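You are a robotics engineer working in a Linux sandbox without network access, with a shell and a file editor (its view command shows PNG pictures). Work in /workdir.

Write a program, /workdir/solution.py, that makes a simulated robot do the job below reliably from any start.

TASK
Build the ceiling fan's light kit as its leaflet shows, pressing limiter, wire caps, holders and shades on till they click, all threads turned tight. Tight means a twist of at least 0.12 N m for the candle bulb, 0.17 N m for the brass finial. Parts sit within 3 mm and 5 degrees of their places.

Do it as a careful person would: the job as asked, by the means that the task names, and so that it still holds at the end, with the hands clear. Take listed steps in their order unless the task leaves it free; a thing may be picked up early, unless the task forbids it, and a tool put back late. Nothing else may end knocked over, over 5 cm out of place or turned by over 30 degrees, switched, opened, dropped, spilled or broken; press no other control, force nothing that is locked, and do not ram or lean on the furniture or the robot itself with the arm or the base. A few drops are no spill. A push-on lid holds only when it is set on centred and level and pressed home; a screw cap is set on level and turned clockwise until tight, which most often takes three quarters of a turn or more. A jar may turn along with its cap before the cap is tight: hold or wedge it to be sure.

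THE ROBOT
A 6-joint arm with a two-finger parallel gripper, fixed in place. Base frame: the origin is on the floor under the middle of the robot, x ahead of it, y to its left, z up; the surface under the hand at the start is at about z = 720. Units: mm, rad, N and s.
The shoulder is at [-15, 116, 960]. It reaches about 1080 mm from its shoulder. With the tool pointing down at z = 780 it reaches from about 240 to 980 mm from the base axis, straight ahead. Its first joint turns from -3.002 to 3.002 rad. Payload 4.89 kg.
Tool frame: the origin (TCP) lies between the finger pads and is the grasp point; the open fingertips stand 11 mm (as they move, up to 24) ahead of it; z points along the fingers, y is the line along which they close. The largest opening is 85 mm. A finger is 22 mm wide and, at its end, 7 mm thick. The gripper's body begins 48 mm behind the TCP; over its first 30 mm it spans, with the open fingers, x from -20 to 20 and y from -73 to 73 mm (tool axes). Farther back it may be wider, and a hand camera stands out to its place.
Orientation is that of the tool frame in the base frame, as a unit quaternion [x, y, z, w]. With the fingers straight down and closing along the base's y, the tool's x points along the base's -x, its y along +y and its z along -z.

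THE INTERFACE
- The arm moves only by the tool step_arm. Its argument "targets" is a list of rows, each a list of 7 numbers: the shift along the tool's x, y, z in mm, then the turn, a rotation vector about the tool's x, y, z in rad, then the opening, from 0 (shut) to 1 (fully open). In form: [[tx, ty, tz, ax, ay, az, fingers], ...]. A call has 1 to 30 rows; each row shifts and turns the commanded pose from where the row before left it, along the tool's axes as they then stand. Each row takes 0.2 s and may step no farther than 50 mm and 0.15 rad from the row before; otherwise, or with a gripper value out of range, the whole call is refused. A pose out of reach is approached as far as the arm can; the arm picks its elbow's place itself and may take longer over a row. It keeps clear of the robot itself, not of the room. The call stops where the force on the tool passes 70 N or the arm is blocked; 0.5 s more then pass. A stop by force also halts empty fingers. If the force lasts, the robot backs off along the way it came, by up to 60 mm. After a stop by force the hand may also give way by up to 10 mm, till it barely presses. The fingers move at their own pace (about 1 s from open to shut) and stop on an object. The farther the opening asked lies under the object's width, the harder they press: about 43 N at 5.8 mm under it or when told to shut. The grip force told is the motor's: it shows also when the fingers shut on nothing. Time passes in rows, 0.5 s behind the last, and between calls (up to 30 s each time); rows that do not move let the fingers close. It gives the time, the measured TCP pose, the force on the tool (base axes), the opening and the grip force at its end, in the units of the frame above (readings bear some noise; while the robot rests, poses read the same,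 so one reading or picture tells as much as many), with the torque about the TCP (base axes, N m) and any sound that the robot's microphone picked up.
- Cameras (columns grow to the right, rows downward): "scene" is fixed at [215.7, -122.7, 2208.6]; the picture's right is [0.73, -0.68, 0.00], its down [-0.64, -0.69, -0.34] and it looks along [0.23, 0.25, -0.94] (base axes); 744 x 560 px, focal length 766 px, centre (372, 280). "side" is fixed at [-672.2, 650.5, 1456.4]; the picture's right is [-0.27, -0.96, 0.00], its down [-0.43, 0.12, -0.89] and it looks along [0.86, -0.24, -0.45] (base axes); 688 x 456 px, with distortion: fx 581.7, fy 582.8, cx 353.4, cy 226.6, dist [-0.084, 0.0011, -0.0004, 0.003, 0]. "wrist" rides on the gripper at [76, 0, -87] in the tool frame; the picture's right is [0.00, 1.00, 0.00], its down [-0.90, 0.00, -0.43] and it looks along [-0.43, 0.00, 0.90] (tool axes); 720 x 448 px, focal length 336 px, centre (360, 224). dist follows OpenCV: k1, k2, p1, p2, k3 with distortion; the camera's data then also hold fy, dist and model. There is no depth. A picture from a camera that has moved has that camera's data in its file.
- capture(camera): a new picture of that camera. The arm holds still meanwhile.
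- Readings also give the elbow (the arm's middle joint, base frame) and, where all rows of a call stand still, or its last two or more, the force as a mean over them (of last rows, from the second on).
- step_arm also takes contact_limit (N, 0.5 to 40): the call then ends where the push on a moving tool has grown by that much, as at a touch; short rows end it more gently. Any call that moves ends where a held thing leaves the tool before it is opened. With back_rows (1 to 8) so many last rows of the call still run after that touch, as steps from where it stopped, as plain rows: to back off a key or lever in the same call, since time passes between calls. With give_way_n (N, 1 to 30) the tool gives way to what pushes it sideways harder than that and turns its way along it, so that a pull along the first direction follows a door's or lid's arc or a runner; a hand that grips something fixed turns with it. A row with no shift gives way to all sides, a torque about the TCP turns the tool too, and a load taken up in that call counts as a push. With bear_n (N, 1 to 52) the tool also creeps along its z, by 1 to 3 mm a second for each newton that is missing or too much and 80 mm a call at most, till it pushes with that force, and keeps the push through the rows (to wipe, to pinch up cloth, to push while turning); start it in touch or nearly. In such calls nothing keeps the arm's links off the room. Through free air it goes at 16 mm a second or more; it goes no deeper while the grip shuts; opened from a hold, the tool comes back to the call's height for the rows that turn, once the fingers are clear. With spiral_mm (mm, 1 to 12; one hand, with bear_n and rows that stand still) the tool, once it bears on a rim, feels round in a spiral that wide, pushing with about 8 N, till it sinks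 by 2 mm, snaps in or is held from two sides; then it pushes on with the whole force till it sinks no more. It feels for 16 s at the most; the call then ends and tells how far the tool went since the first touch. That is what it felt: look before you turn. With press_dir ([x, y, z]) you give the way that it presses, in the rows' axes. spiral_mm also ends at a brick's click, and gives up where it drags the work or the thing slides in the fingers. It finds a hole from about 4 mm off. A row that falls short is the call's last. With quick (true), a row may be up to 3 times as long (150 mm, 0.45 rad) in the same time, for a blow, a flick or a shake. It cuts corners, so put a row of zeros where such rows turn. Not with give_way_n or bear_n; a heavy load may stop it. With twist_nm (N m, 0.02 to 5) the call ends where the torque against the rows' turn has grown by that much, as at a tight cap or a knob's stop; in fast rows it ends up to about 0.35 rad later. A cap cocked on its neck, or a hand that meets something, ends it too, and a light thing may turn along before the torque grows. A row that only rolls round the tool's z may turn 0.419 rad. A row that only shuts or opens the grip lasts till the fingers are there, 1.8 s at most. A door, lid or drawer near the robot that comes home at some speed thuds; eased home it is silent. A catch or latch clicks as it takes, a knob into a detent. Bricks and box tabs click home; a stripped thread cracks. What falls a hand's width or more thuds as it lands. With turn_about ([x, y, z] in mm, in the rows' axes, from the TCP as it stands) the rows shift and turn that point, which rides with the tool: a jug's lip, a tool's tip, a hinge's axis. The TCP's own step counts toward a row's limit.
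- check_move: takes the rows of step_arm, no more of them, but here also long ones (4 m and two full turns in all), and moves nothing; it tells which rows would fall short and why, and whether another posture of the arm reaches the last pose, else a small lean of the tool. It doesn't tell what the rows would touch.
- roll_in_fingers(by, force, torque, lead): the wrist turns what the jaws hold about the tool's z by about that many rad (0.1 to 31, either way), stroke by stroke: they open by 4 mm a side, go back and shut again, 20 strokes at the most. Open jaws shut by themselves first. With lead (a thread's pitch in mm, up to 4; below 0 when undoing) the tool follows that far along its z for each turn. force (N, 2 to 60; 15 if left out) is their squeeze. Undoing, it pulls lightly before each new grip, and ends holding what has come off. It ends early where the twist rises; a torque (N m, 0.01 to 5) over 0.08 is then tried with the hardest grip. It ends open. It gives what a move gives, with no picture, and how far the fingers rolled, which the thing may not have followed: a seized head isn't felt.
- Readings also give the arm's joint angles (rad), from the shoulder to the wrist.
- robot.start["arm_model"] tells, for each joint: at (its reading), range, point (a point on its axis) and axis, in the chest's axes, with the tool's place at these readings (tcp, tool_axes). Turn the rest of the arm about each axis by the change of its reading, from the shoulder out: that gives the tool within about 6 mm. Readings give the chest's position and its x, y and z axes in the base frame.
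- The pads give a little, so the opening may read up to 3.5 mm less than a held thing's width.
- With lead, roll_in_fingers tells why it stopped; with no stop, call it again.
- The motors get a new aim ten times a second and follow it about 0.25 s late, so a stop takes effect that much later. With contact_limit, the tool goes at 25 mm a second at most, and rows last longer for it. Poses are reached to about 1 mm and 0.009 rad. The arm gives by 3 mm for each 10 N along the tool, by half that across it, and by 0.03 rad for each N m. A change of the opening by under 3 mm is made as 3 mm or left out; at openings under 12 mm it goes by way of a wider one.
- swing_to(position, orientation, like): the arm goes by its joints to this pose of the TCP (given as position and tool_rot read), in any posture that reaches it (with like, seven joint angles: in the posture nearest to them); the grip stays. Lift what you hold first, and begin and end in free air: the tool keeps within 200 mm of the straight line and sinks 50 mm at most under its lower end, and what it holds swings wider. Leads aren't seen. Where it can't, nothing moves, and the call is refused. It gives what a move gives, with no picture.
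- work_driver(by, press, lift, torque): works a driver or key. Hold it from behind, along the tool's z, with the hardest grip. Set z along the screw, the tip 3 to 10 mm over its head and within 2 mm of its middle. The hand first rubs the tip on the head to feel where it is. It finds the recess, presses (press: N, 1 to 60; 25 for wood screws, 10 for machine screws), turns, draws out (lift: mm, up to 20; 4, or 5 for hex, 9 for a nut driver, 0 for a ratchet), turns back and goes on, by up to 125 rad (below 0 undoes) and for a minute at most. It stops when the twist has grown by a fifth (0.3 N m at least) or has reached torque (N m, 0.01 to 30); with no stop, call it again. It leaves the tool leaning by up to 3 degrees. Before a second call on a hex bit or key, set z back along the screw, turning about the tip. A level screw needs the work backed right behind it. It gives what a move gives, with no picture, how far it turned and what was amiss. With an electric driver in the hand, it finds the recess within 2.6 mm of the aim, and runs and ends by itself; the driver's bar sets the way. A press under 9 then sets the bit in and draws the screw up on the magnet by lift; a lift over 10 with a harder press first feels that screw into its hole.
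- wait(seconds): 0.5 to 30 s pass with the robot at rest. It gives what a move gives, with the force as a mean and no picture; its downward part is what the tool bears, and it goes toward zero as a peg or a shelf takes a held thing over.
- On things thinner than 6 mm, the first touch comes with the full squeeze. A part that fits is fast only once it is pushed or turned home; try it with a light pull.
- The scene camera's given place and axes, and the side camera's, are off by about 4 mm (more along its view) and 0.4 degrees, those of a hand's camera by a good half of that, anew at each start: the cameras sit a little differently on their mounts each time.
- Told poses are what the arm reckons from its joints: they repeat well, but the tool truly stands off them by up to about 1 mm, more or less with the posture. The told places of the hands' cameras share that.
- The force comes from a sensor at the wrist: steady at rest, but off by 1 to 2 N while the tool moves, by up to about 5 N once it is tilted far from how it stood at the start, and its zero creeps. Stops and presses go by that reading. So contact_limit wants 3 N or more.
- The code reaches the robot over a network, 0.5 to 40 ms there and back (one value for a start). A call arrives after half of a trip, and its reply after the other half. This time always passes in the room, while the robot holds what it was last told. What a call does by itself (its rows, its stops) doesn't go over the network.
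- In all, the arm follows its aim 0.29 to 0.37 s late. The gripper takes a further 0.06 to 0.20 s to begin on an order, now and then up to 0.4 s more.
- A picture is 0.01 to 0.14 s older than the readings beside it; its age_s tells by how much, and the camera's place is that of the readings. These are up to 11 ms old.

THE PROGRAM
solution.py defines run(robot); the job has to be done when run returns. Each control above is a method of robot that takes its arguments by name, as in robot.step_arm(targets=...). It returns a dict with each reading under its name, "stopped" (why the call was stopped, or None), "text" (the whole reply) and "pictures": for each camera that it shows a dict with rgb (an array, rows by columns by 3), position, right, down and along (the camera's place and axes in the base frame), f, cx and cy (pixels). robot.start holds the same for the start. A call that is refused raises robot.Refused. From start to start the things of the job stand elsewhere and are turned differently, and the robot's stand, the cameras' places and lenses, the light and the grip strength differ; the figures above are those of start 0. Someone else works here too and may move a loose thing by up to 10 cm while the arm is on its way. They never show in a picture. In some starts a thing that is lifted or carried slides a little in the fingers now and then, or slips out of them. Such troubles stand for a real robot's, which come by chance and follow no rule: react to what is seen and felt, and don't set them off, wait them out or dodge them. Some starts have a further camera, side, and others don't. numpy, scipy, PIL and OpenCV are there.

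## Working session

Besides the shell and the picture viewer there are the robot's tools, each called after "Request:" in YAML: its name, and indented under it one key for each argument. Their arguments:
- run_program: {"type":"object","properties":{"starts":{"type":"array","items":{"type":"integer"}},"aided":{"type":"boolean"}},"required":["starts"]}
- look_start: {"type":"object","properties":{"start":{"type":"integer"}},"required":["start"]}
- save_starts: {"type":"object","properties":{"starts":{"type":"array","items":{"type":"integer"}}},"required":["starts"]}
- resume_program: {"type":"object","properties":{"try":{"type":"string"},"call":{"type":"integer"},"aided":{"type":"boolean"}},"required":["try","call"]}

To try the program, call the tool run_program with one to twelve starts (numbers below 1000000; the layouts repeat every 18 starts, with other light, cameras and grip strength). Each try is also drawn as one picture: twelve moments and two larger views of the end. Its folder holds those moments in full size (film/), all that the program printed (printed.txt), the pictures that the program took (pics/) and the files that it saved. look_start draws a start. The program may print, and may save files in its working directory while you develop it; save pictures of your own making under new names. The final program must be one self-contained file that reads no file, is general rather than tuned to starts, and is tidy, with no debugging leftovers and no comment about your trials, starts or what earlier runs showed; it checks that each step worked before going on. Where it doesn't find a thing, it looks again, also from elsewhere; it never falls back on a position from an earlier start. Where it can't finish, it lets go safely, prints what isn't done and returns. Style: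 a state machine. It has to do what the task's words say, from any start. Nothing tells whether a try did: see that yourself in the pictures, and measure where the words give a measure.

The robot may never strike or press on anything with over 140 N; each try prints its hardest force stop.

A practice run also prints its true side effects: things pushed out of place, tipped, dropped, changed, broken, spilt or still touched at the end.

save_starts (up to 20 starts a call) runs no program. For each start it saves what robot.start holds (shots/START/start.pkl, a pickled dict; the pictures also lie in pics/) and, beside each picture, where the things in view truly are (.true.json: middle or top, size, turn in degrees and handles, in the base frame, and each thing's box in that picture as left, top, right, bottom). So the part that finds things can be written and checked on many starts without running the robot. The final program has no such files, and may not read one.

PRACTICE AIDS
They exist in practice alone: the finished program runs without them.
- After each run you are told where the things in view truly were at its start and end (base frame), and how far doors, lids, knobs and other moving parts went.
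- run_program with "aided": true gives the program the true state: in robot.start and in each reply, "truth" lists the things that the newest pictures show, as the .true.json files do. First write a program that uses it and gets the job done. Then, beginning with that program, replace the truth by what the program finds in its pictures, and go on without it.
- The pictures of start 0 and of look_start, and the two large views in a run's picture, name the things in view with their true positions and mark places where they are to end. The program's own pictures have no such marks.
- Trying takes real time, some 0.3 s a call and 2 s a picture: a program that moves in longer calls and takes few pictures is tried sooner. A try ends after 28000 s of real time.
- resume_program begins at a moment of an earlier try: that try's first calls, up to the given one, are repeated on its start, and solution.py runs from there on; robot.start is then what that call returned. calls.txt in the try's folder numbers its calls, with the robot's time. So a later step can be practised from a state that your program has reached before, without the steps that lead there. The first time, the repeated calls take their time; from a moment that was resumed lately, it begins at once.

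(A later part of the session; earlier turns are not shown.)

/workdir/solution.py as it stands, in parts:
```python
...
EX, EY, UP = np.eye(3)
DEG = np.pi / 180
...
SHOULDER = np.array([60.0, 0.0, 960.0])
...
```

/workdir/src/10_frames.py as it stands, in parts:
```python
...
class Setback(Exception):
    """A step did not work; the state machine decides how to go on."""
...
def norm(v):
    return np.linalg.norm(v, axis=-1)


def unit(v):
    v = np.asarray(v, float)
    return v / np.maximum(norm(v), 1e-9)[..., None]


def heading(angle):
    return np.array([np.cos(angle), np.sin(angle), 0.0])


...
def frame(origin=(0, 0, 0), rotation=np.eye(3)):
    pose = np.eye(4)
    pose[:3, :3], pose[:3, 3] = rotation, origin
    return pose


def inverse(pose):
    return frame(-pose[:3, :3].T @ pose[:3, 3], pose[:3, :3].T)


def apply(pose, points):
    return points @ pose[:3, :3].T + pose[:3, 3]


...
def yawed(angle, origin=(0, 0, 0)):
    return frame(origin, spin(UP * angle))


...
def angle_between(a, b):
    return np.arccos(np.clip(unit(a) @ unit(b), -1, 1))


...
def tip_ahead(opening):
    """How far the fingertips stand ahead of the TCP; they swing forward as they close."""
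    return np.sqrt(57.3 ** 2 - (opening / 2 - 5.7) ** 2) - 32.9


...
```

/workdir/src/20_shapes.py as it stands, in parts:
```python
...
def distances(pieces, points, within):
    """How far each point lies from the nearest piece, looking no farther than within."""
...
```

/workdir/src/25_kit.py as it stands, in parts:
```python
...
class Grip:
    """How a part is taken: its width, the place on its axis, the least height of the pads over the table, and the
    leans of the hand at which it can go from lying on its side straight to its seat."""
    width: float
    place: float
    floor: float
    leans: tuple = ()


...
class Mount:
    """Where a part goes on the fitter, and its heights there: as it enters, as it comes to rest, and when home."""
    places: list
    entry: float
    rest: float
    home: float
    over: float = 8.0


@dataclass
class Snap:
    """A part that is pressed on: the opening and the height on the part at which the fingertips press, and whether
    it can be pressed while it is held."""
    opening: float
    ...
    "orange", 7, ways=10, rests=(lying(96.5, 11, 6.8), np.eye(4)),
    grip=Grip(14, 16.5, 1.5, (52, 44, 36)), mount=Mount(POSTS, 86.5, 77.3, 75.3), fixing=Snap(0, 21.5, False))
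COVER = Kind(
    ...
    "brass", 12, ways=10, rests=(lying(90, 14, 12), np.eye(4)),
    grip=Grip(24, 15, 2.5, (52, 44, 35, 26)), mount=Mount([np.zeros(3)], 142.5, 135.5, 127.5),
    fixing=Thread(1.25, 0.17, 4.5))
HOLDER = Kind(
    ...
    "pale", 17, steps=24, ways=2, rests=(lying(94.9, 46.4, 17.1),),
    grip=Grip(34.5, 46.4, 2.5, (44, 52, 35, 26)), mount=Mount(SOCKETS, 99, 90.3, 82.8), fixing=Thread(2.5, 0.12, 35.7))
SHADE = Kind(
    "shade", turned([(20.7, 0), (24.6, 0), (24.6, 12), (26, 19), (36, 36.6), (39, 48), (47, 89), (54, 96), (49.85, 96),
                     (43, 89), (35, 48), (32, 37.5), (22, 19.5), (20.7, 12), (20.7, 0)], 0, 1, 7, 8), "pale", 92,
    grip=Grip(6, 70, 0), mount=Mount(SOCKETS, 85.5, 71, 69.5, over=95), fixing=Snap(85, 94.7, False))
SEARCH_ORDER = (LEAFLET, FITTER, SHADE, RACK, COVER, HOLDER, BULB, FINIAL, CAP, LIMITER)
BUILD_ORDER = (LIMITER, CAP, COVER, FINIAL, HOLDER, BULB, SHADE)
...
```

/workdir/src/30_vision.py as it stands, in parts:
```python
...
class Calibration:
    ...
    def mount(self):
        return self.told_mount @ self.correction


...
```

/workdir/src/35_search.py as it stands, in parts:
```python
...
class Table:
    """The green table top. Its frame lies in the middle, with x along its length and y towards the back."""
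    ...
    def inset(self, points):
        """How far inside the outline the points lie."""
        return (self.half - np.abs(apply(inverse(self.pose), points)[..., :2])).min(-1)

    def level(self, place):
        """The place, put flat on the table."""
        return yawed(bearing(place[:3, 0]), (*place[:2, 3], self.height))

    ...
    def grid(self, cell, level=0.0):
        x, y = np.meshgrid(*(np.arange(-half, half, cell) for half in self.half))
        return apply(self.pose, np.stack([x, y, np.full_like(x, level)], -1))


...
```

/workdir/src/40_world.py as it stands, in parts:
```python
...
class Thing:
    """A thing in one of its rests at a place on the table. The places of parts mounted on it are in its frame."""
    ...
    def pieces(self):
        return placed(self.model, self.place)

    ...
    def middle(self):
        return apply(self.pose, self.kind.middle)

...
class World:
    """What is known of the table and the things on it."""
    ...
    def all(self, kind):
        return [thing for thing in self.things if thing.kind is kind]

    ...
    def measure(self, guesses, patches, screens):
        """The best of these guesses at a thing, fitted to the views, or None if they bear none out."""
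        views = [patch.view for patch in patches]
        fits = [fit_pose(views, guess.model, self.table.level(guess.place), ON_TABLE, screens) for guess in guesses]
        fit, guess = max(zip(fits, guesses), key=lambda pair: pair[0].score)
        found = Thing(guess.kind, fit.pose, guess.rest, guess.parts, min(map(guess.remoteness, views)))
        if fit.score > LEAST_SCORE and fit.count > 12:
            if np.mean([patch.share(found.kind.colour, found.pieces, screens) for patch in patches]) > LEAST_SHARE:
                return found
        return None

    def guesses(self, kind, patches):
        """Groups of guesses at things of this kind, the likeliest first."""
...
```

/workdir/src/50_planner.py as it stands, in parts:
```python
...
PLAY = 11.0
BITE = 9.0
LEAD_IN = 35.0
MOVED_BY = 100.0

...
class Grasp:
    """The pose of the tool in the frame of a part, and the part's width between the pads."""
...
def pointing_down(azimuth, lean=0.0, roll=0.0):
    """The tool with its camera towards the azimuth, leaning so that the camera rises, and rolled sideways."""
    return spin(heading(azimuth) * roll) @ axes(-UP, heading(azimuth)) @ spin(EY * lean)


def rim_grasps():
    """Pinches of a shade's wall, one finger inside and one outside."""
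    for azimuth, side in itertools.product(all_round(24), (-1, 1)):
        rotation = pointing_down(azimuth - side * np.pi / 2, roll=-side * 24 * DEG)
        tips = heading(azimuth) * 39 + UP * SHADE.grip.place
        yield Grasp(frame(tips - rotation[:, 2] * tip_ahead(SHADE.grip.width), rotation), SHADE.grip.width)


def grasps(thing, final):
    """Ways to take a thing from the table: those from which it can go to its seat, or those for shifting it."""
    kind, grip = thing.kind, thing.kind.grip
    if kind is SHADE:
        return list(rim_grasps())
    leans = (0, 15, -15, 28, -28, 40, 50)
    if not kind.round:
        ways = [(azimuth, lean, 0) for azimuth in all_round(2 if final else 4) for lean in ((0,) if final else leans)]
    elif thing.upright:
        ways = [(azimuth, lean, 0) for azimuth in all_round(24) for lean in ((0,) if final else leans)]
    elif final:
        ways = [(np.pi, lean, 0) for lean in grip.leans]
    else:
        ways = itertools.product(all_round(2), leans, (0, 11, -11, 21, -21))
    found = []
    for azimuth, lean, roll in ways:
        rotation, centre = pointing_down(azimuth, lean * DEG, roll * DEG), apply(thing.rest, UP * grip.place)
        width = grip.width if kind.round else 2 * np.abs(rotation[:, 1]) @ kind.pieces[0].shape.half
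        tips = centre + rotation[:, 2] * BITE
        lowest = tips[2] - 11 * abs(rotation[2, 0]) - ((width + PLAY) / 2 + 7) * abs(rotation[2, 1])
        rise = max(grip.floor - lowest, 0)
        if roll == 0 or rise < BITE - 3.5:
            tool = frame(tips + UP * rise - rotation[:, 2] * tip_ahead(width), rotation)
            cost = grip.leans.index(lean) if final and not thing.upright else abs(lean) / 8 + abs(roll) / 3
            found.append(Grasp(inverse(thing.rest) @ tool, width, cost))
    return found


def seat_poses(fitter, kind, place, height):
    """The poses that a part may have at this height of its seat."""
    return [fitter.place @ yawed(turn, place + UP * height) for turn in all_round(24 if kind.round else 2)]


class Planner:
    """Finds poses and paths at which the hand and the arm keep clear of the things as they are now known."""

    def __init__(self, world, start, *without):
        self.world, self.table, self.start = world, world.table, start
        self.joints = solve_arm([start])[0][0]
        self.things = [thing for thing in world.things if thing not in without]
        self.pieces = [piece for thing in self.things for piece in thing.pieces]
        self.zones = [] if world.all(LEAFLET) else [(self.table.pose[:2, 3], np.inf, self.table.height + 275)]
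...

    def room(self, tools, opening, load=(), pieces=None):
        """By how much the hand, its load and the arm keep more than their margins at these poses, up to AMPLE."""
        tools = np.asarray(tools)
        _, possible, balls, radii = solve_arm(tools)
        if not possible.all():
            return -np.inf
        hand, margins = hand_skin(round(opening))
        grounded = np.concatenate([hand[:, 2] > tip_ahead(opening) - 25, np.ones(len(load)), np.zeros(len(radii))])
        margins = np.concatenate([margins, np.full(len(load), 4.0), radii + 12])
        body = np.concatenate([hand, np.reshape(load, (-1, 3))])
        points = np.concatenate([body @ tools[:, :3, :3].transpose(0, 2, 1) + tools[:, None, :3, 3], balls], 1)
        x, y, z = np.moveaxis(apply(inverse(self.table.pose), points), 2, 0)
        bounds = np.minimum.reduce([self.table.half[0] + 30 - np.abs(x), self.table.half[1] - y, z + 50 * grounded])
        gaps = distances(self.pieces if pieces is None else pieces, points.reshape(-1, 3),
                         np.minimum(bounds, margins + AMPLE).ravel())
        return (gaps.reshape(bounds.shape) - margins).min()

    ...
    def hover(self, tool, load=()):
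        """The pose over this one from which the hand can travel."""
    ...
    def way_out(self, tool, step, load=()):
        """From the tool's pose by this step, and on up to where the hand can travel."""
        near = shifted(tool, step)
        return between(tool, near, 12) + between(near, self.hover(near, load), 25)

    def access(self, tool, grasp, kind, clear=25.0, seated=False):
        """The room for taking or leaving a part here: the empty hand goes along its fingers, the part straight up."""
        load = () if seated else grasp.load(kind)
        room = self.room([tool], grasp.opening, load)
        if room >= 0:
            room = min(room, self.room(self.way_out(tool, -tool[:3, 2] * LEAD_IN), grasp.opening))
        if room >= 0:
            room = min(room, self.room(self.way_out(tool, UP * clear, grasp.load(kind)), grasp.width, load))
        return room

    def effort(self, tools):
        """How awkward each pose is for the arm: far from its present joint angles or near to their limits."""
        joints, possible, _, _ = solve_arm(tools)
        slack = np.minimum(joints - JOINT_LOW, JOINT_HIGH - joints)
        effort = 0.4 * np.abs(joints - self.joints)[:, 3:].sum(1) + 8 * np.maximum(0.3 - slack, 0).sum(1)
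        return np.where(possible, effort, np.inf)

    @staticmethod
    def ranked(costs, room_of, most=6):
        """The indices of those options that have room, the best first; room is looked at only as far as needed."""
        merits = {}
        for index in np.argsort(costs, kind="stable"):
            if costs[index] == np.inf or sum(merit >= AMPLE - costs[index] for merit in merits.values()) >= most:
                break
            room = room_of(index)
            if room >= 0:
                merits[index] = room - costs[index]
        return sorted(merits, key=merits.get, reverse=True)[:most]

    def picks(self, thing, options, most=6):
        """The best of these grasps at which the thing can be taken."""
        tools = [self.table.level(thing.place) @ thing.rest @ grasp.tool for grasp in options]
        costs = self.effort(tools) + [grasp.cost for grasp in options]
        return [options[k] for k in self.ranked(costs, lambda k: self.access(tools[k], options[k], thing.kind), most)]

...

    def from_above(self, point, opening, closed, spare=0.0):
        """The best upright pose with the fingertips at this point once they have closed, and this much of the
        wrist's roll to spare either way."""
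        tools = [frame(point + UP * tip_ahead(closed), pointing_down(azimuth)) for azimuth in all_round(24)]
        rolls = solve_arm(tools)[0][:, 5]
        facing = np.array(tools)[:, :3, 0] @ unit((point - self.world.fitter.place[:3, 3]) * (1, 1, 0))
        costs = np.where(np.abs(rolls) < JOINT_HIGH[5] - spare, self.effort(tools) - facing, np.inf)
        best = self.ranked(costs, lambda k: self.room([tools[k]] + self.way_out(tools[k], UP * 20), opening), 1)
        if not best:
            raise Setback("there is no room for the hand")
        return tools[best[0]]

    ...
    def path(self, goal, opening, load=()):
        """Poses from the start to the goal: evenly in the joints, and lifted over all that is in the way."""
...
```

View /workdir/v/m.png

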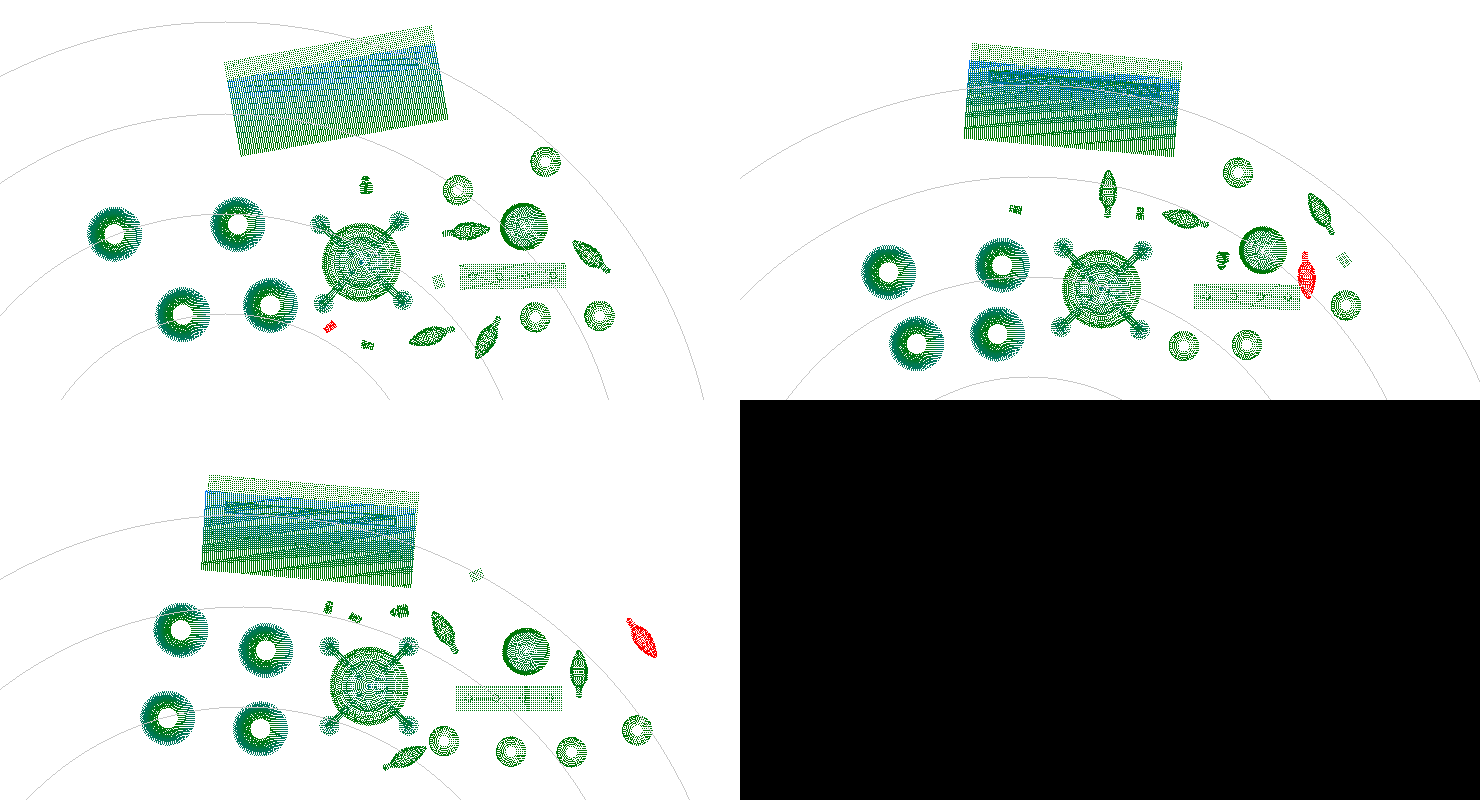

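```bash
cd /workdir && python3 - <<'E'
s=open('src/25_kit.py').read()
s=s.replace('''    """How a part is taken: its width, the place on its axis, the least height of the pads over the table, and the
    leans of the hand at which it can go from lying on its side straight to its seat."""
    width: float
    place: float
    floor: float
    leans: tuple = ()
''','''    """How a part is taken: its width, the place on its axis, and the least height of the pads over the table. A part
    on its side goes straight to its seat at one of the leans; to be shifted, it is taken by one of the holds
    (width, place, angle between the pads and its axis)."""
    width: float
    place: float
    floor: float
    leans: tuple = ()
    holds: tuple = ()
''')
s=s.replace("grip=Grip(14, 16.5, 1.5, (52, 44, 36)), mount","grip=Grip(14, 16.5, 1.5, (52, 44, 36), ((14.5, 11, 0), (21.8, 11, 90), (14, 18, 0), (14.8, 3, 0))),\n    mount")
s=s.replace("grip=Grip(24, 15, 2.5, (52, 44, 35, 26)), mount=Mount([np.zeros(3)], 142.5, 135.5, 127.5),\n    fixing","grip=Grip(24, 15, 2.5, (52, 44, 35, 26), ((24, 13, 0), (34.5, 17.2, 90), (24, 20, 0), (24, 5, 0))),\n    mount=Mount([np.zeros(3)], 142.5, 135.5, 127.5), fixing")
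s=s.replace("grip=Grip(34.5, 46.4, 2.5, (44, 52, 35, 26)), mount","grip=Grip(34.5, 46.4, 2.5, (44, 52, 35, 26), ((34.5, 46.4, 0), (10.6, 6, 0))),\n    mount")
open('src/25_kit.py','w').write(s)

s=open('src/50_planner.py').read()
i,j=s.index('def grasps(thing'),s.index('def seat_poses')
s=s[:i]+'''def grasp_at(thing, width, place, rotation, cost):
    """The grasp round this place on the part's axis, raised as far as the table asks; None if that loses the part."""
    tips = apply(thing.rest, UP * place) + rotation[:, 2] * BITE
    lowest = tips[2] - 11 * abs(rotation[2, 0]) - ((width + PLAY) / 2 + 7) * abs(rotation[2, 1])
    rise = max(thing.kind.grip.floor - lowest, 0)
    if abs(rotation[2, 1]) > 0.01 and rise > BITE - 3.5:
        return None
    tool = frame(tips + UP * rise - rotation[:, 2] * tip_ahead(width), rotation)
    return Grasp(inverse(thing.rest) @ tool, width, cost)


def final_grasps(thing):
    """Ways to take a part at which it can go to its seat."""
    grip = thing.kind.grip
    if thing.kind is SHADE:
        return list(rim_grasps())
    if thing.upright:
        return [grasp_at(thing, grip.width, grip.place, pointing_down(azimuth), 0)
                for azimuth in all_round(24 if thing.kind.round else 2)]
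    return [grasp_at(thing, grip.width, grip.place, pointing_down(np.pi, lean * DEG), rank)
            for rank, lean in enumerate(grip.leans)]


def shifting_grasps(thing):
    """Ways to take a part so as to put it down elsewhere."""
    grip, leans = thing.kind.grip, np.array([0, 14, -14, 27, -27, 39, 50]) * DEG
    if thing.kind is SHADE:
        return list(rim_grasps())
    if not thing.kind.round:
        return [grasp_at(thing, 2 * np.abs(np.cross(UP, heading(azimuth))) @ thing.kind.pieces[0].shape.half, grip.place,
                         pointing_down(azimuth, lean), 7 * abs(lean)) for azimuth in all_round(4) for lean in leans]
    if thing.upright:
        return [grasp_at(thing, grip.width, grip.place, pointing_down(azimuth, lean), 7 * abs(lean))
                for azimuth in all_round(24) for lean in leans]
    found = []
    for rank, (width, place, angle) in enumerate(grip.holds):
        rolls = np.array([0] if angle else [0, 11, -11, 21, -21, 31, -31, 42, -42]) * DEG
        for azimuth, lean, roll in itertools.product(all_round(2) + angle * DEG, leans, rolls):
            rotation = pointing_down(azimuth, lean, roll)
            found.append(grasp_at(thing, width, place, rotation, 1.5 * rank + 7 * abs(lean) + 12 * abs(roll)))
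    return [grasp for grasp in found if grasp]


'''+s[j:]
s=s.replace('''    def access(self, tool, grasp, kind, clear=25.0, seated=False):
        """The room for taking or leaving a part here: the empty hand goes along its fingers, the part straight up."""
        load = () if seated else grasp.load(kind)
        room = self.room([tool], grasp.opening, load)
        if room >= 0:
            room = min(room, self.room(self.way_out(tool, -tool[:3, 2] * LEAD_IN), grasp.opening))
        if room >= 0:
            room = min(room, self.room(self.way_out(tool, UP * clear, grasp.load(kind)), grasp.width, load))
        return room
''','''    def access(self, tool, grasp, kind, clear=LIFT):
        """The room for the hand to take or leave a part here: empty it goes along its fingers, loaded straight up."""
        room = self.room([tool], grasp.opening)
        if room >= 0:
            room = min(room, self.room(self.way_out(tool, -tool[:3, 2] * LEAD_IN), grasp.opening))
        if room >= 0:
            room = min(room, self.room(self.way_out(tool, UP * clear, grasp.load(kind)), grasp.width))
        return room
''')
s=s.replace("LEAD_IN = 35.0\n","LEAD_IN, LIFT = 35.0, 25.0\n")
s=s.replace("def room(self, tools, opening, load=(), pieces=None):","def room(self, tools, opening, load=()):").replace("distances(self.pieces if pieces is None else pieces, points.reshape(-1, 3),\n                         np.minimum","distances(self.pieces, points.reshape(-1, 3), np.minimum")
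i,j=s.index('    def picks('),s.index('    def from_above')
s=s[:i]+'''    def pick_pose(self, thing, grasp):
        return self.table.level(thing.place) @ thing.rest @ grasp.tool

    def picks(self, thing, options, most, least_room=0.0):
        """The best of these grasps at which the thing can be taken."""
        tools = [self.pick_pose(thing, grasp) for grasp in options]
        costs = self.effort(tools) + [grasp.cost for grasp in options]
        best = self.ranked(costs, lambda k: self.access(tools[k], options[k], thing.kind), most, least_room)
        return [options[k] for k in best]

    def seating(self, kind, grasp, place):
        """The best pose, in the fitter's frame, in which a part so grasped can come to rest on its seat, or None.
        The camera is to face the hub."""
        fitter = self.world.fitter.place
        poses = [yawed(turn, place + UP * kind.mount.rest) for turn in all_round(24 if kind.round else 2)]
        tools = np.array([fitter @ pose @ grasp.tool for pose in poses])
        costs = self.effort(tools) - 1.5 * tools[:, :3, 0] @ unit(fitter[:3, :3] @ place)
        best = self.ranked(costs, lambda k: self.access(tools[k], grasp, kind, kind.mount.clear))
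        return poses[best[0]] if best else None

    def direct(self, thing, place, least_room):
        """A grasp at which the thing can go straight to its seat, or None."""
        return next((grasp for grasp in self.picks(thing, final_grasps(thing), 4, least_room)
                     if self.seating(thing.kind, grasp, place) is not None), None)

    def free_places(self, near):
        """Places on the table with room all round, within easy reach and not far from this point."""
        spots = self.table.grid(30).reshape(-1, 3)
        reach = norm(spots[:, :2] - SHOULDER[:2])
        spots = spots[(self.table.inset(spots) > 65) & (reach > 400) & (reach < 850)]
        gaps = np.min([distances(self.pieces, spots + UP * z, 110) for z in (10, 60, 100)], 0)
        merits = np.where(gaps > 50, gaps - 0.12 * norm(spots - near), -np.inf)
        for _ in range(16):
            spot = spots[merits.argmax()]
            if merits.max() > -np.inf:
                yield spot
            merits[norm(spots - spot) < 55] = -np.inf

    def parking(self, thing, grasp, handy):
        """The thing at a place where it can be put down at this grasp, or None; if handy, at a place from which it
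        can be taken to its seat."""
        def room_for(trial):
            room = self.access(trial.pose @ grasp.tool, grasp, thing.kind)
            if distances(self.pieces, apply(trial.pose, thing.kind.outline), 20).min() < 19:
                return -np.inf
            return room if room < 0 or not handy or self.picks(trial, final_grasps(trial)[:2], 1, 4) else -np.inf

        for spot in self.free_places(thing.middle):
            trials = [Thing(thing.kind, yawed(turn, spot), thing.rest) for turn in all_round(16)]
            costs = self.effort([trial.pose @ grasp.tool for trial in trials])
            best = self.ranked(costs, lambda k: room_for(trials[k]), least_room=3)
            if best:
                return trials[best[0]]
        return None

    def shifting(self, thing, handy=True):
        """A grasp at which the thing can go to a better place, or None."""
        return next((grasp for grasp in self.picks(thing, shifting_grasps(thing), 3)
                     if self.parking(thing, grasp, handy)), None)

'''+s[j:]
s=s.replace("def ranked(costs, room_of, most=6):","def ranked(costs, room_of, most=1, least_room=0.0):").replace('''            if room >= 0:
                merits[index]''','''            if room >= least_room:
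                merits[index]''').replace("self.way_out(tools[k], UP * 20), opening), 1)","self.way_out(tools[k], UP * LIFT), opening))")
i,j=s.index('def seat_poses'),s.index('class Planner')
s=s[:i]+s[j:]
s+='''

def next_move(world, start, kind, place):
    """What to take next so that a part of this kind gets to this place on the fitter: the thing, the grasp, and where
    it goes ("seat", a "handy" place, or "aside" as it is in the way)."""
    parts = sorted((thing for thing in world.all(kind) if not thing.lost),
                   key=lambda thing: norm(thing.middle - world.fitter.middle))
    for goal, least_room in (("seat", 2.5), ("handy", 0), ("seat", 0)):
        for part in parts:
            planner = Planner(world, start, part)
            grasp = planner.direct(part, place, least_room) if goal == "seat" else planner.shifting(part)
            if grasp:
                return part, grasp, goal
    for part in parts:
        others = [thing for thing in world.things if thing.kind.grip and thing is not part and not thing.lost]
        others = sorted(others, key=lambda thing: norm(thing.middle - part.middle))[:4]
        for count in range(1, len(others) + 1):
            if Planner(world, start, part, *others[:count]).shifting(part):
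                for other in reversed(others[:count]):
                    grasp = Planner(world, start, other).shifting(other, handy=False)
                    if grasp:
                        return other, grasp, "aside"
    raise Setback(f"no {kind.name} can be taken")
'''
open('src/50_planner.py','w').write(s)

s=open('src/25_kit.py').read()
s=s.replace('''    over: float = 8.0
''','''    over: float = 8.0

    @property
    def clear(self):
        """How far over its rest the part is clear of the fitter."""
        return self.entry + self.over - self.rest
''')
open('src/25_kit.py','w').write(s)

s=open('src/40_world.py').read()
s=s.replace('''        fit, guess = max(zip(fits, guesses), key=lambda pair: pair[0].score)
''','''        fit, guess = max(zip(fits, guesses), key=lambda pair: pair[0].score + 0.03 * (pair[1] is guesses[0]))
''')
open('src/40_world.py','w').write(s)
E
cat > dev/t9.py <<'E'
exec(open('dev/dlib.py').read())
WS=pickle.load(open('dev/worlds.pkl','rb')); KN={k.name:k for k in SEARCH_ORDER}
def world(s):
    table=Table.__new__(Table); table.pose,table.half,L=WS[s]; W=World(table); W.things=[Thing(KN[n],p,r) for n,p,r in L]; return W
def dry(W,s,brief=False):
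    pose=frame((400,350,1050),pointing_down(np.pi)); log=[]; T0=time.time()
    for kind in BUILD_ORDER:
        F=W.fitter
        for place in sorted(kind.mount.places,key=lambda p:-norm(apply(F.place,p)[:2])):
            for attempt in range(5):
                t0=time.time(); stage='plan'
                try:
                    th,g,goal=next_move(W,pose,kind,place); k=th.kind
                    P=Planner(W,pose,th); tool=P.pick_pose(th,g); r1=P.access(tool,g,k); stage='to pick'
                    Planner(W,pose).path(P.way_out(tool,-tool[:3,2]*LEAD_IN)[-1],85); pose=P.way_out(tool,UP*25,g.load(k))[-1]; W.things.remove(th); P=Planner(W,pose)
                    lean=int(round(angle_between(tool[:3,2],-UP)/DEG)); slow=lambda:'!%ds'%(time.time()-t0) if time.time()-t0>6 else ''; stage='carry'
                    if goal=='seat':
                        t2=F.place@P.seating(kind,g,place)@g.tool; r2=P.access(t2,g,kind,kind.mount.clear)
                        P.path(P.way_out(t2,UP*kind.mount.clear,g.load(kind))[-1],g.width,g.load(kind)); pose=P.way_out(t2,-t2[:3,2]*LEAD_IN)[-1]; stage='fix'
                        F.parts.append(Thing(kind,frame(place+UP*kind.mount.home))); fx=kind.fixing
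                        if isinstance(fx,Snap) and not fx.held: pose=Planner(W,pose).hover(P.from_above(apply(F.place,place+UP*(kind.mount.rest+fx.top)),fx.opening,fx.opening))
                        if isinstance(fx,Thread): pose=Planner(W,pose).hover(P.from_above(apply(F.place,place+UP*(kind.mount.rest+fx.tips)),g.opening,g.width,2.0))
                        if not brief or min(r1,r2)<1.5 or slow(): log.append(f'{kind.name[-4:]}{lean}'+(f'({r1:.0f},{r2:.0f})' if min(r1,r2)<4 else '')+slow())
                        break
                    new=P.parking(th,g,goal=='handy'); t2=new.pose@g.tool; P.path(P.way_out(t2,UP*25,g.load(k))[-1],g.width,g.load(k)); pose=P.way_out(t2,-t2[:3,2]*LEAD_IN)[-1]
                    W.things.append(new); log.append(f'[{goal[0]} {k.name[-4:]}{lean} w{g.width:.0f} r{r1:.0f} {norm(new.middle-th.middle):.0f}]'+slow())
                except Setback as e:
                    log.append(f'SETBACK {kind.name} {stage} {e} '+str([int(norm(t.middle[:2])) for t in W.all(kind)])); break
            else: log.append('SETBACK loop '+kind.name)
    print(s,round(time.time()-T0),*log,flush=True)
if __name__=='__main__':
    for s in map(int,sys.argv[1:]): dry(world(s),s,True)
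E
(python3 dev/t9.py 1 2 3 4 5 > v/a.txt 2>&1 & python3 dev/t9.py 6 7 8 9 > v/b.txt 2>&1; wait); cat v/a.txt v/b.txt
```

```text
1 8 [h iter14 w18 r6 328] [h nial0 w34 r6 565] [h lder14 w58 r6 155] [h bulb0 w11 r6 67] [h bulb0 w34 r6 90]
2 7 [h  cap14 w22 r6 464] [h bulb0 w11 r6 283]
3 7 [h  cap14 w22 r6 653] [h  cap0 w14 r6 444] [h bulb0 w34 r6 260] [h bulb0 w34 r6 66]
4 6 [h  cap0 w14 r5 348] [h  cap14 w14 r6 428] [h bulb0 w34 r6 5]
5 7 [h  cap0 w14 r6 334] [h  cap14 w14 r6 317] [h bulb0 w34 r6 60]
6 7 [h iter14 w24 r6 285] [h  cap0 w14 r6 341] [h nial0 w34 r6 311] [h bulb0 w11 r6 257] [h bulb0 w34 r6 54]
7 6 [h bulb0 w34 r6 54] [h bulb0 w11 r6 109] [h bulb0 w34 r6 24]
8 7 [h  cap0 w14 r6 148] [h bulb21 w34 r5 90] [h bulb0 w34 r6 22]
9 11 [h iter14 w18 r6 766] [h  cap14 w22 r6 528] [h  cap14 w14 r6 470] [h nial0 w34 r6 236] [h bulb0 w11 r6 321] [h bulb0 w11 r6 80] [h bulb0 w34 r6 214] [h bulb31 w11 r6 199]
```

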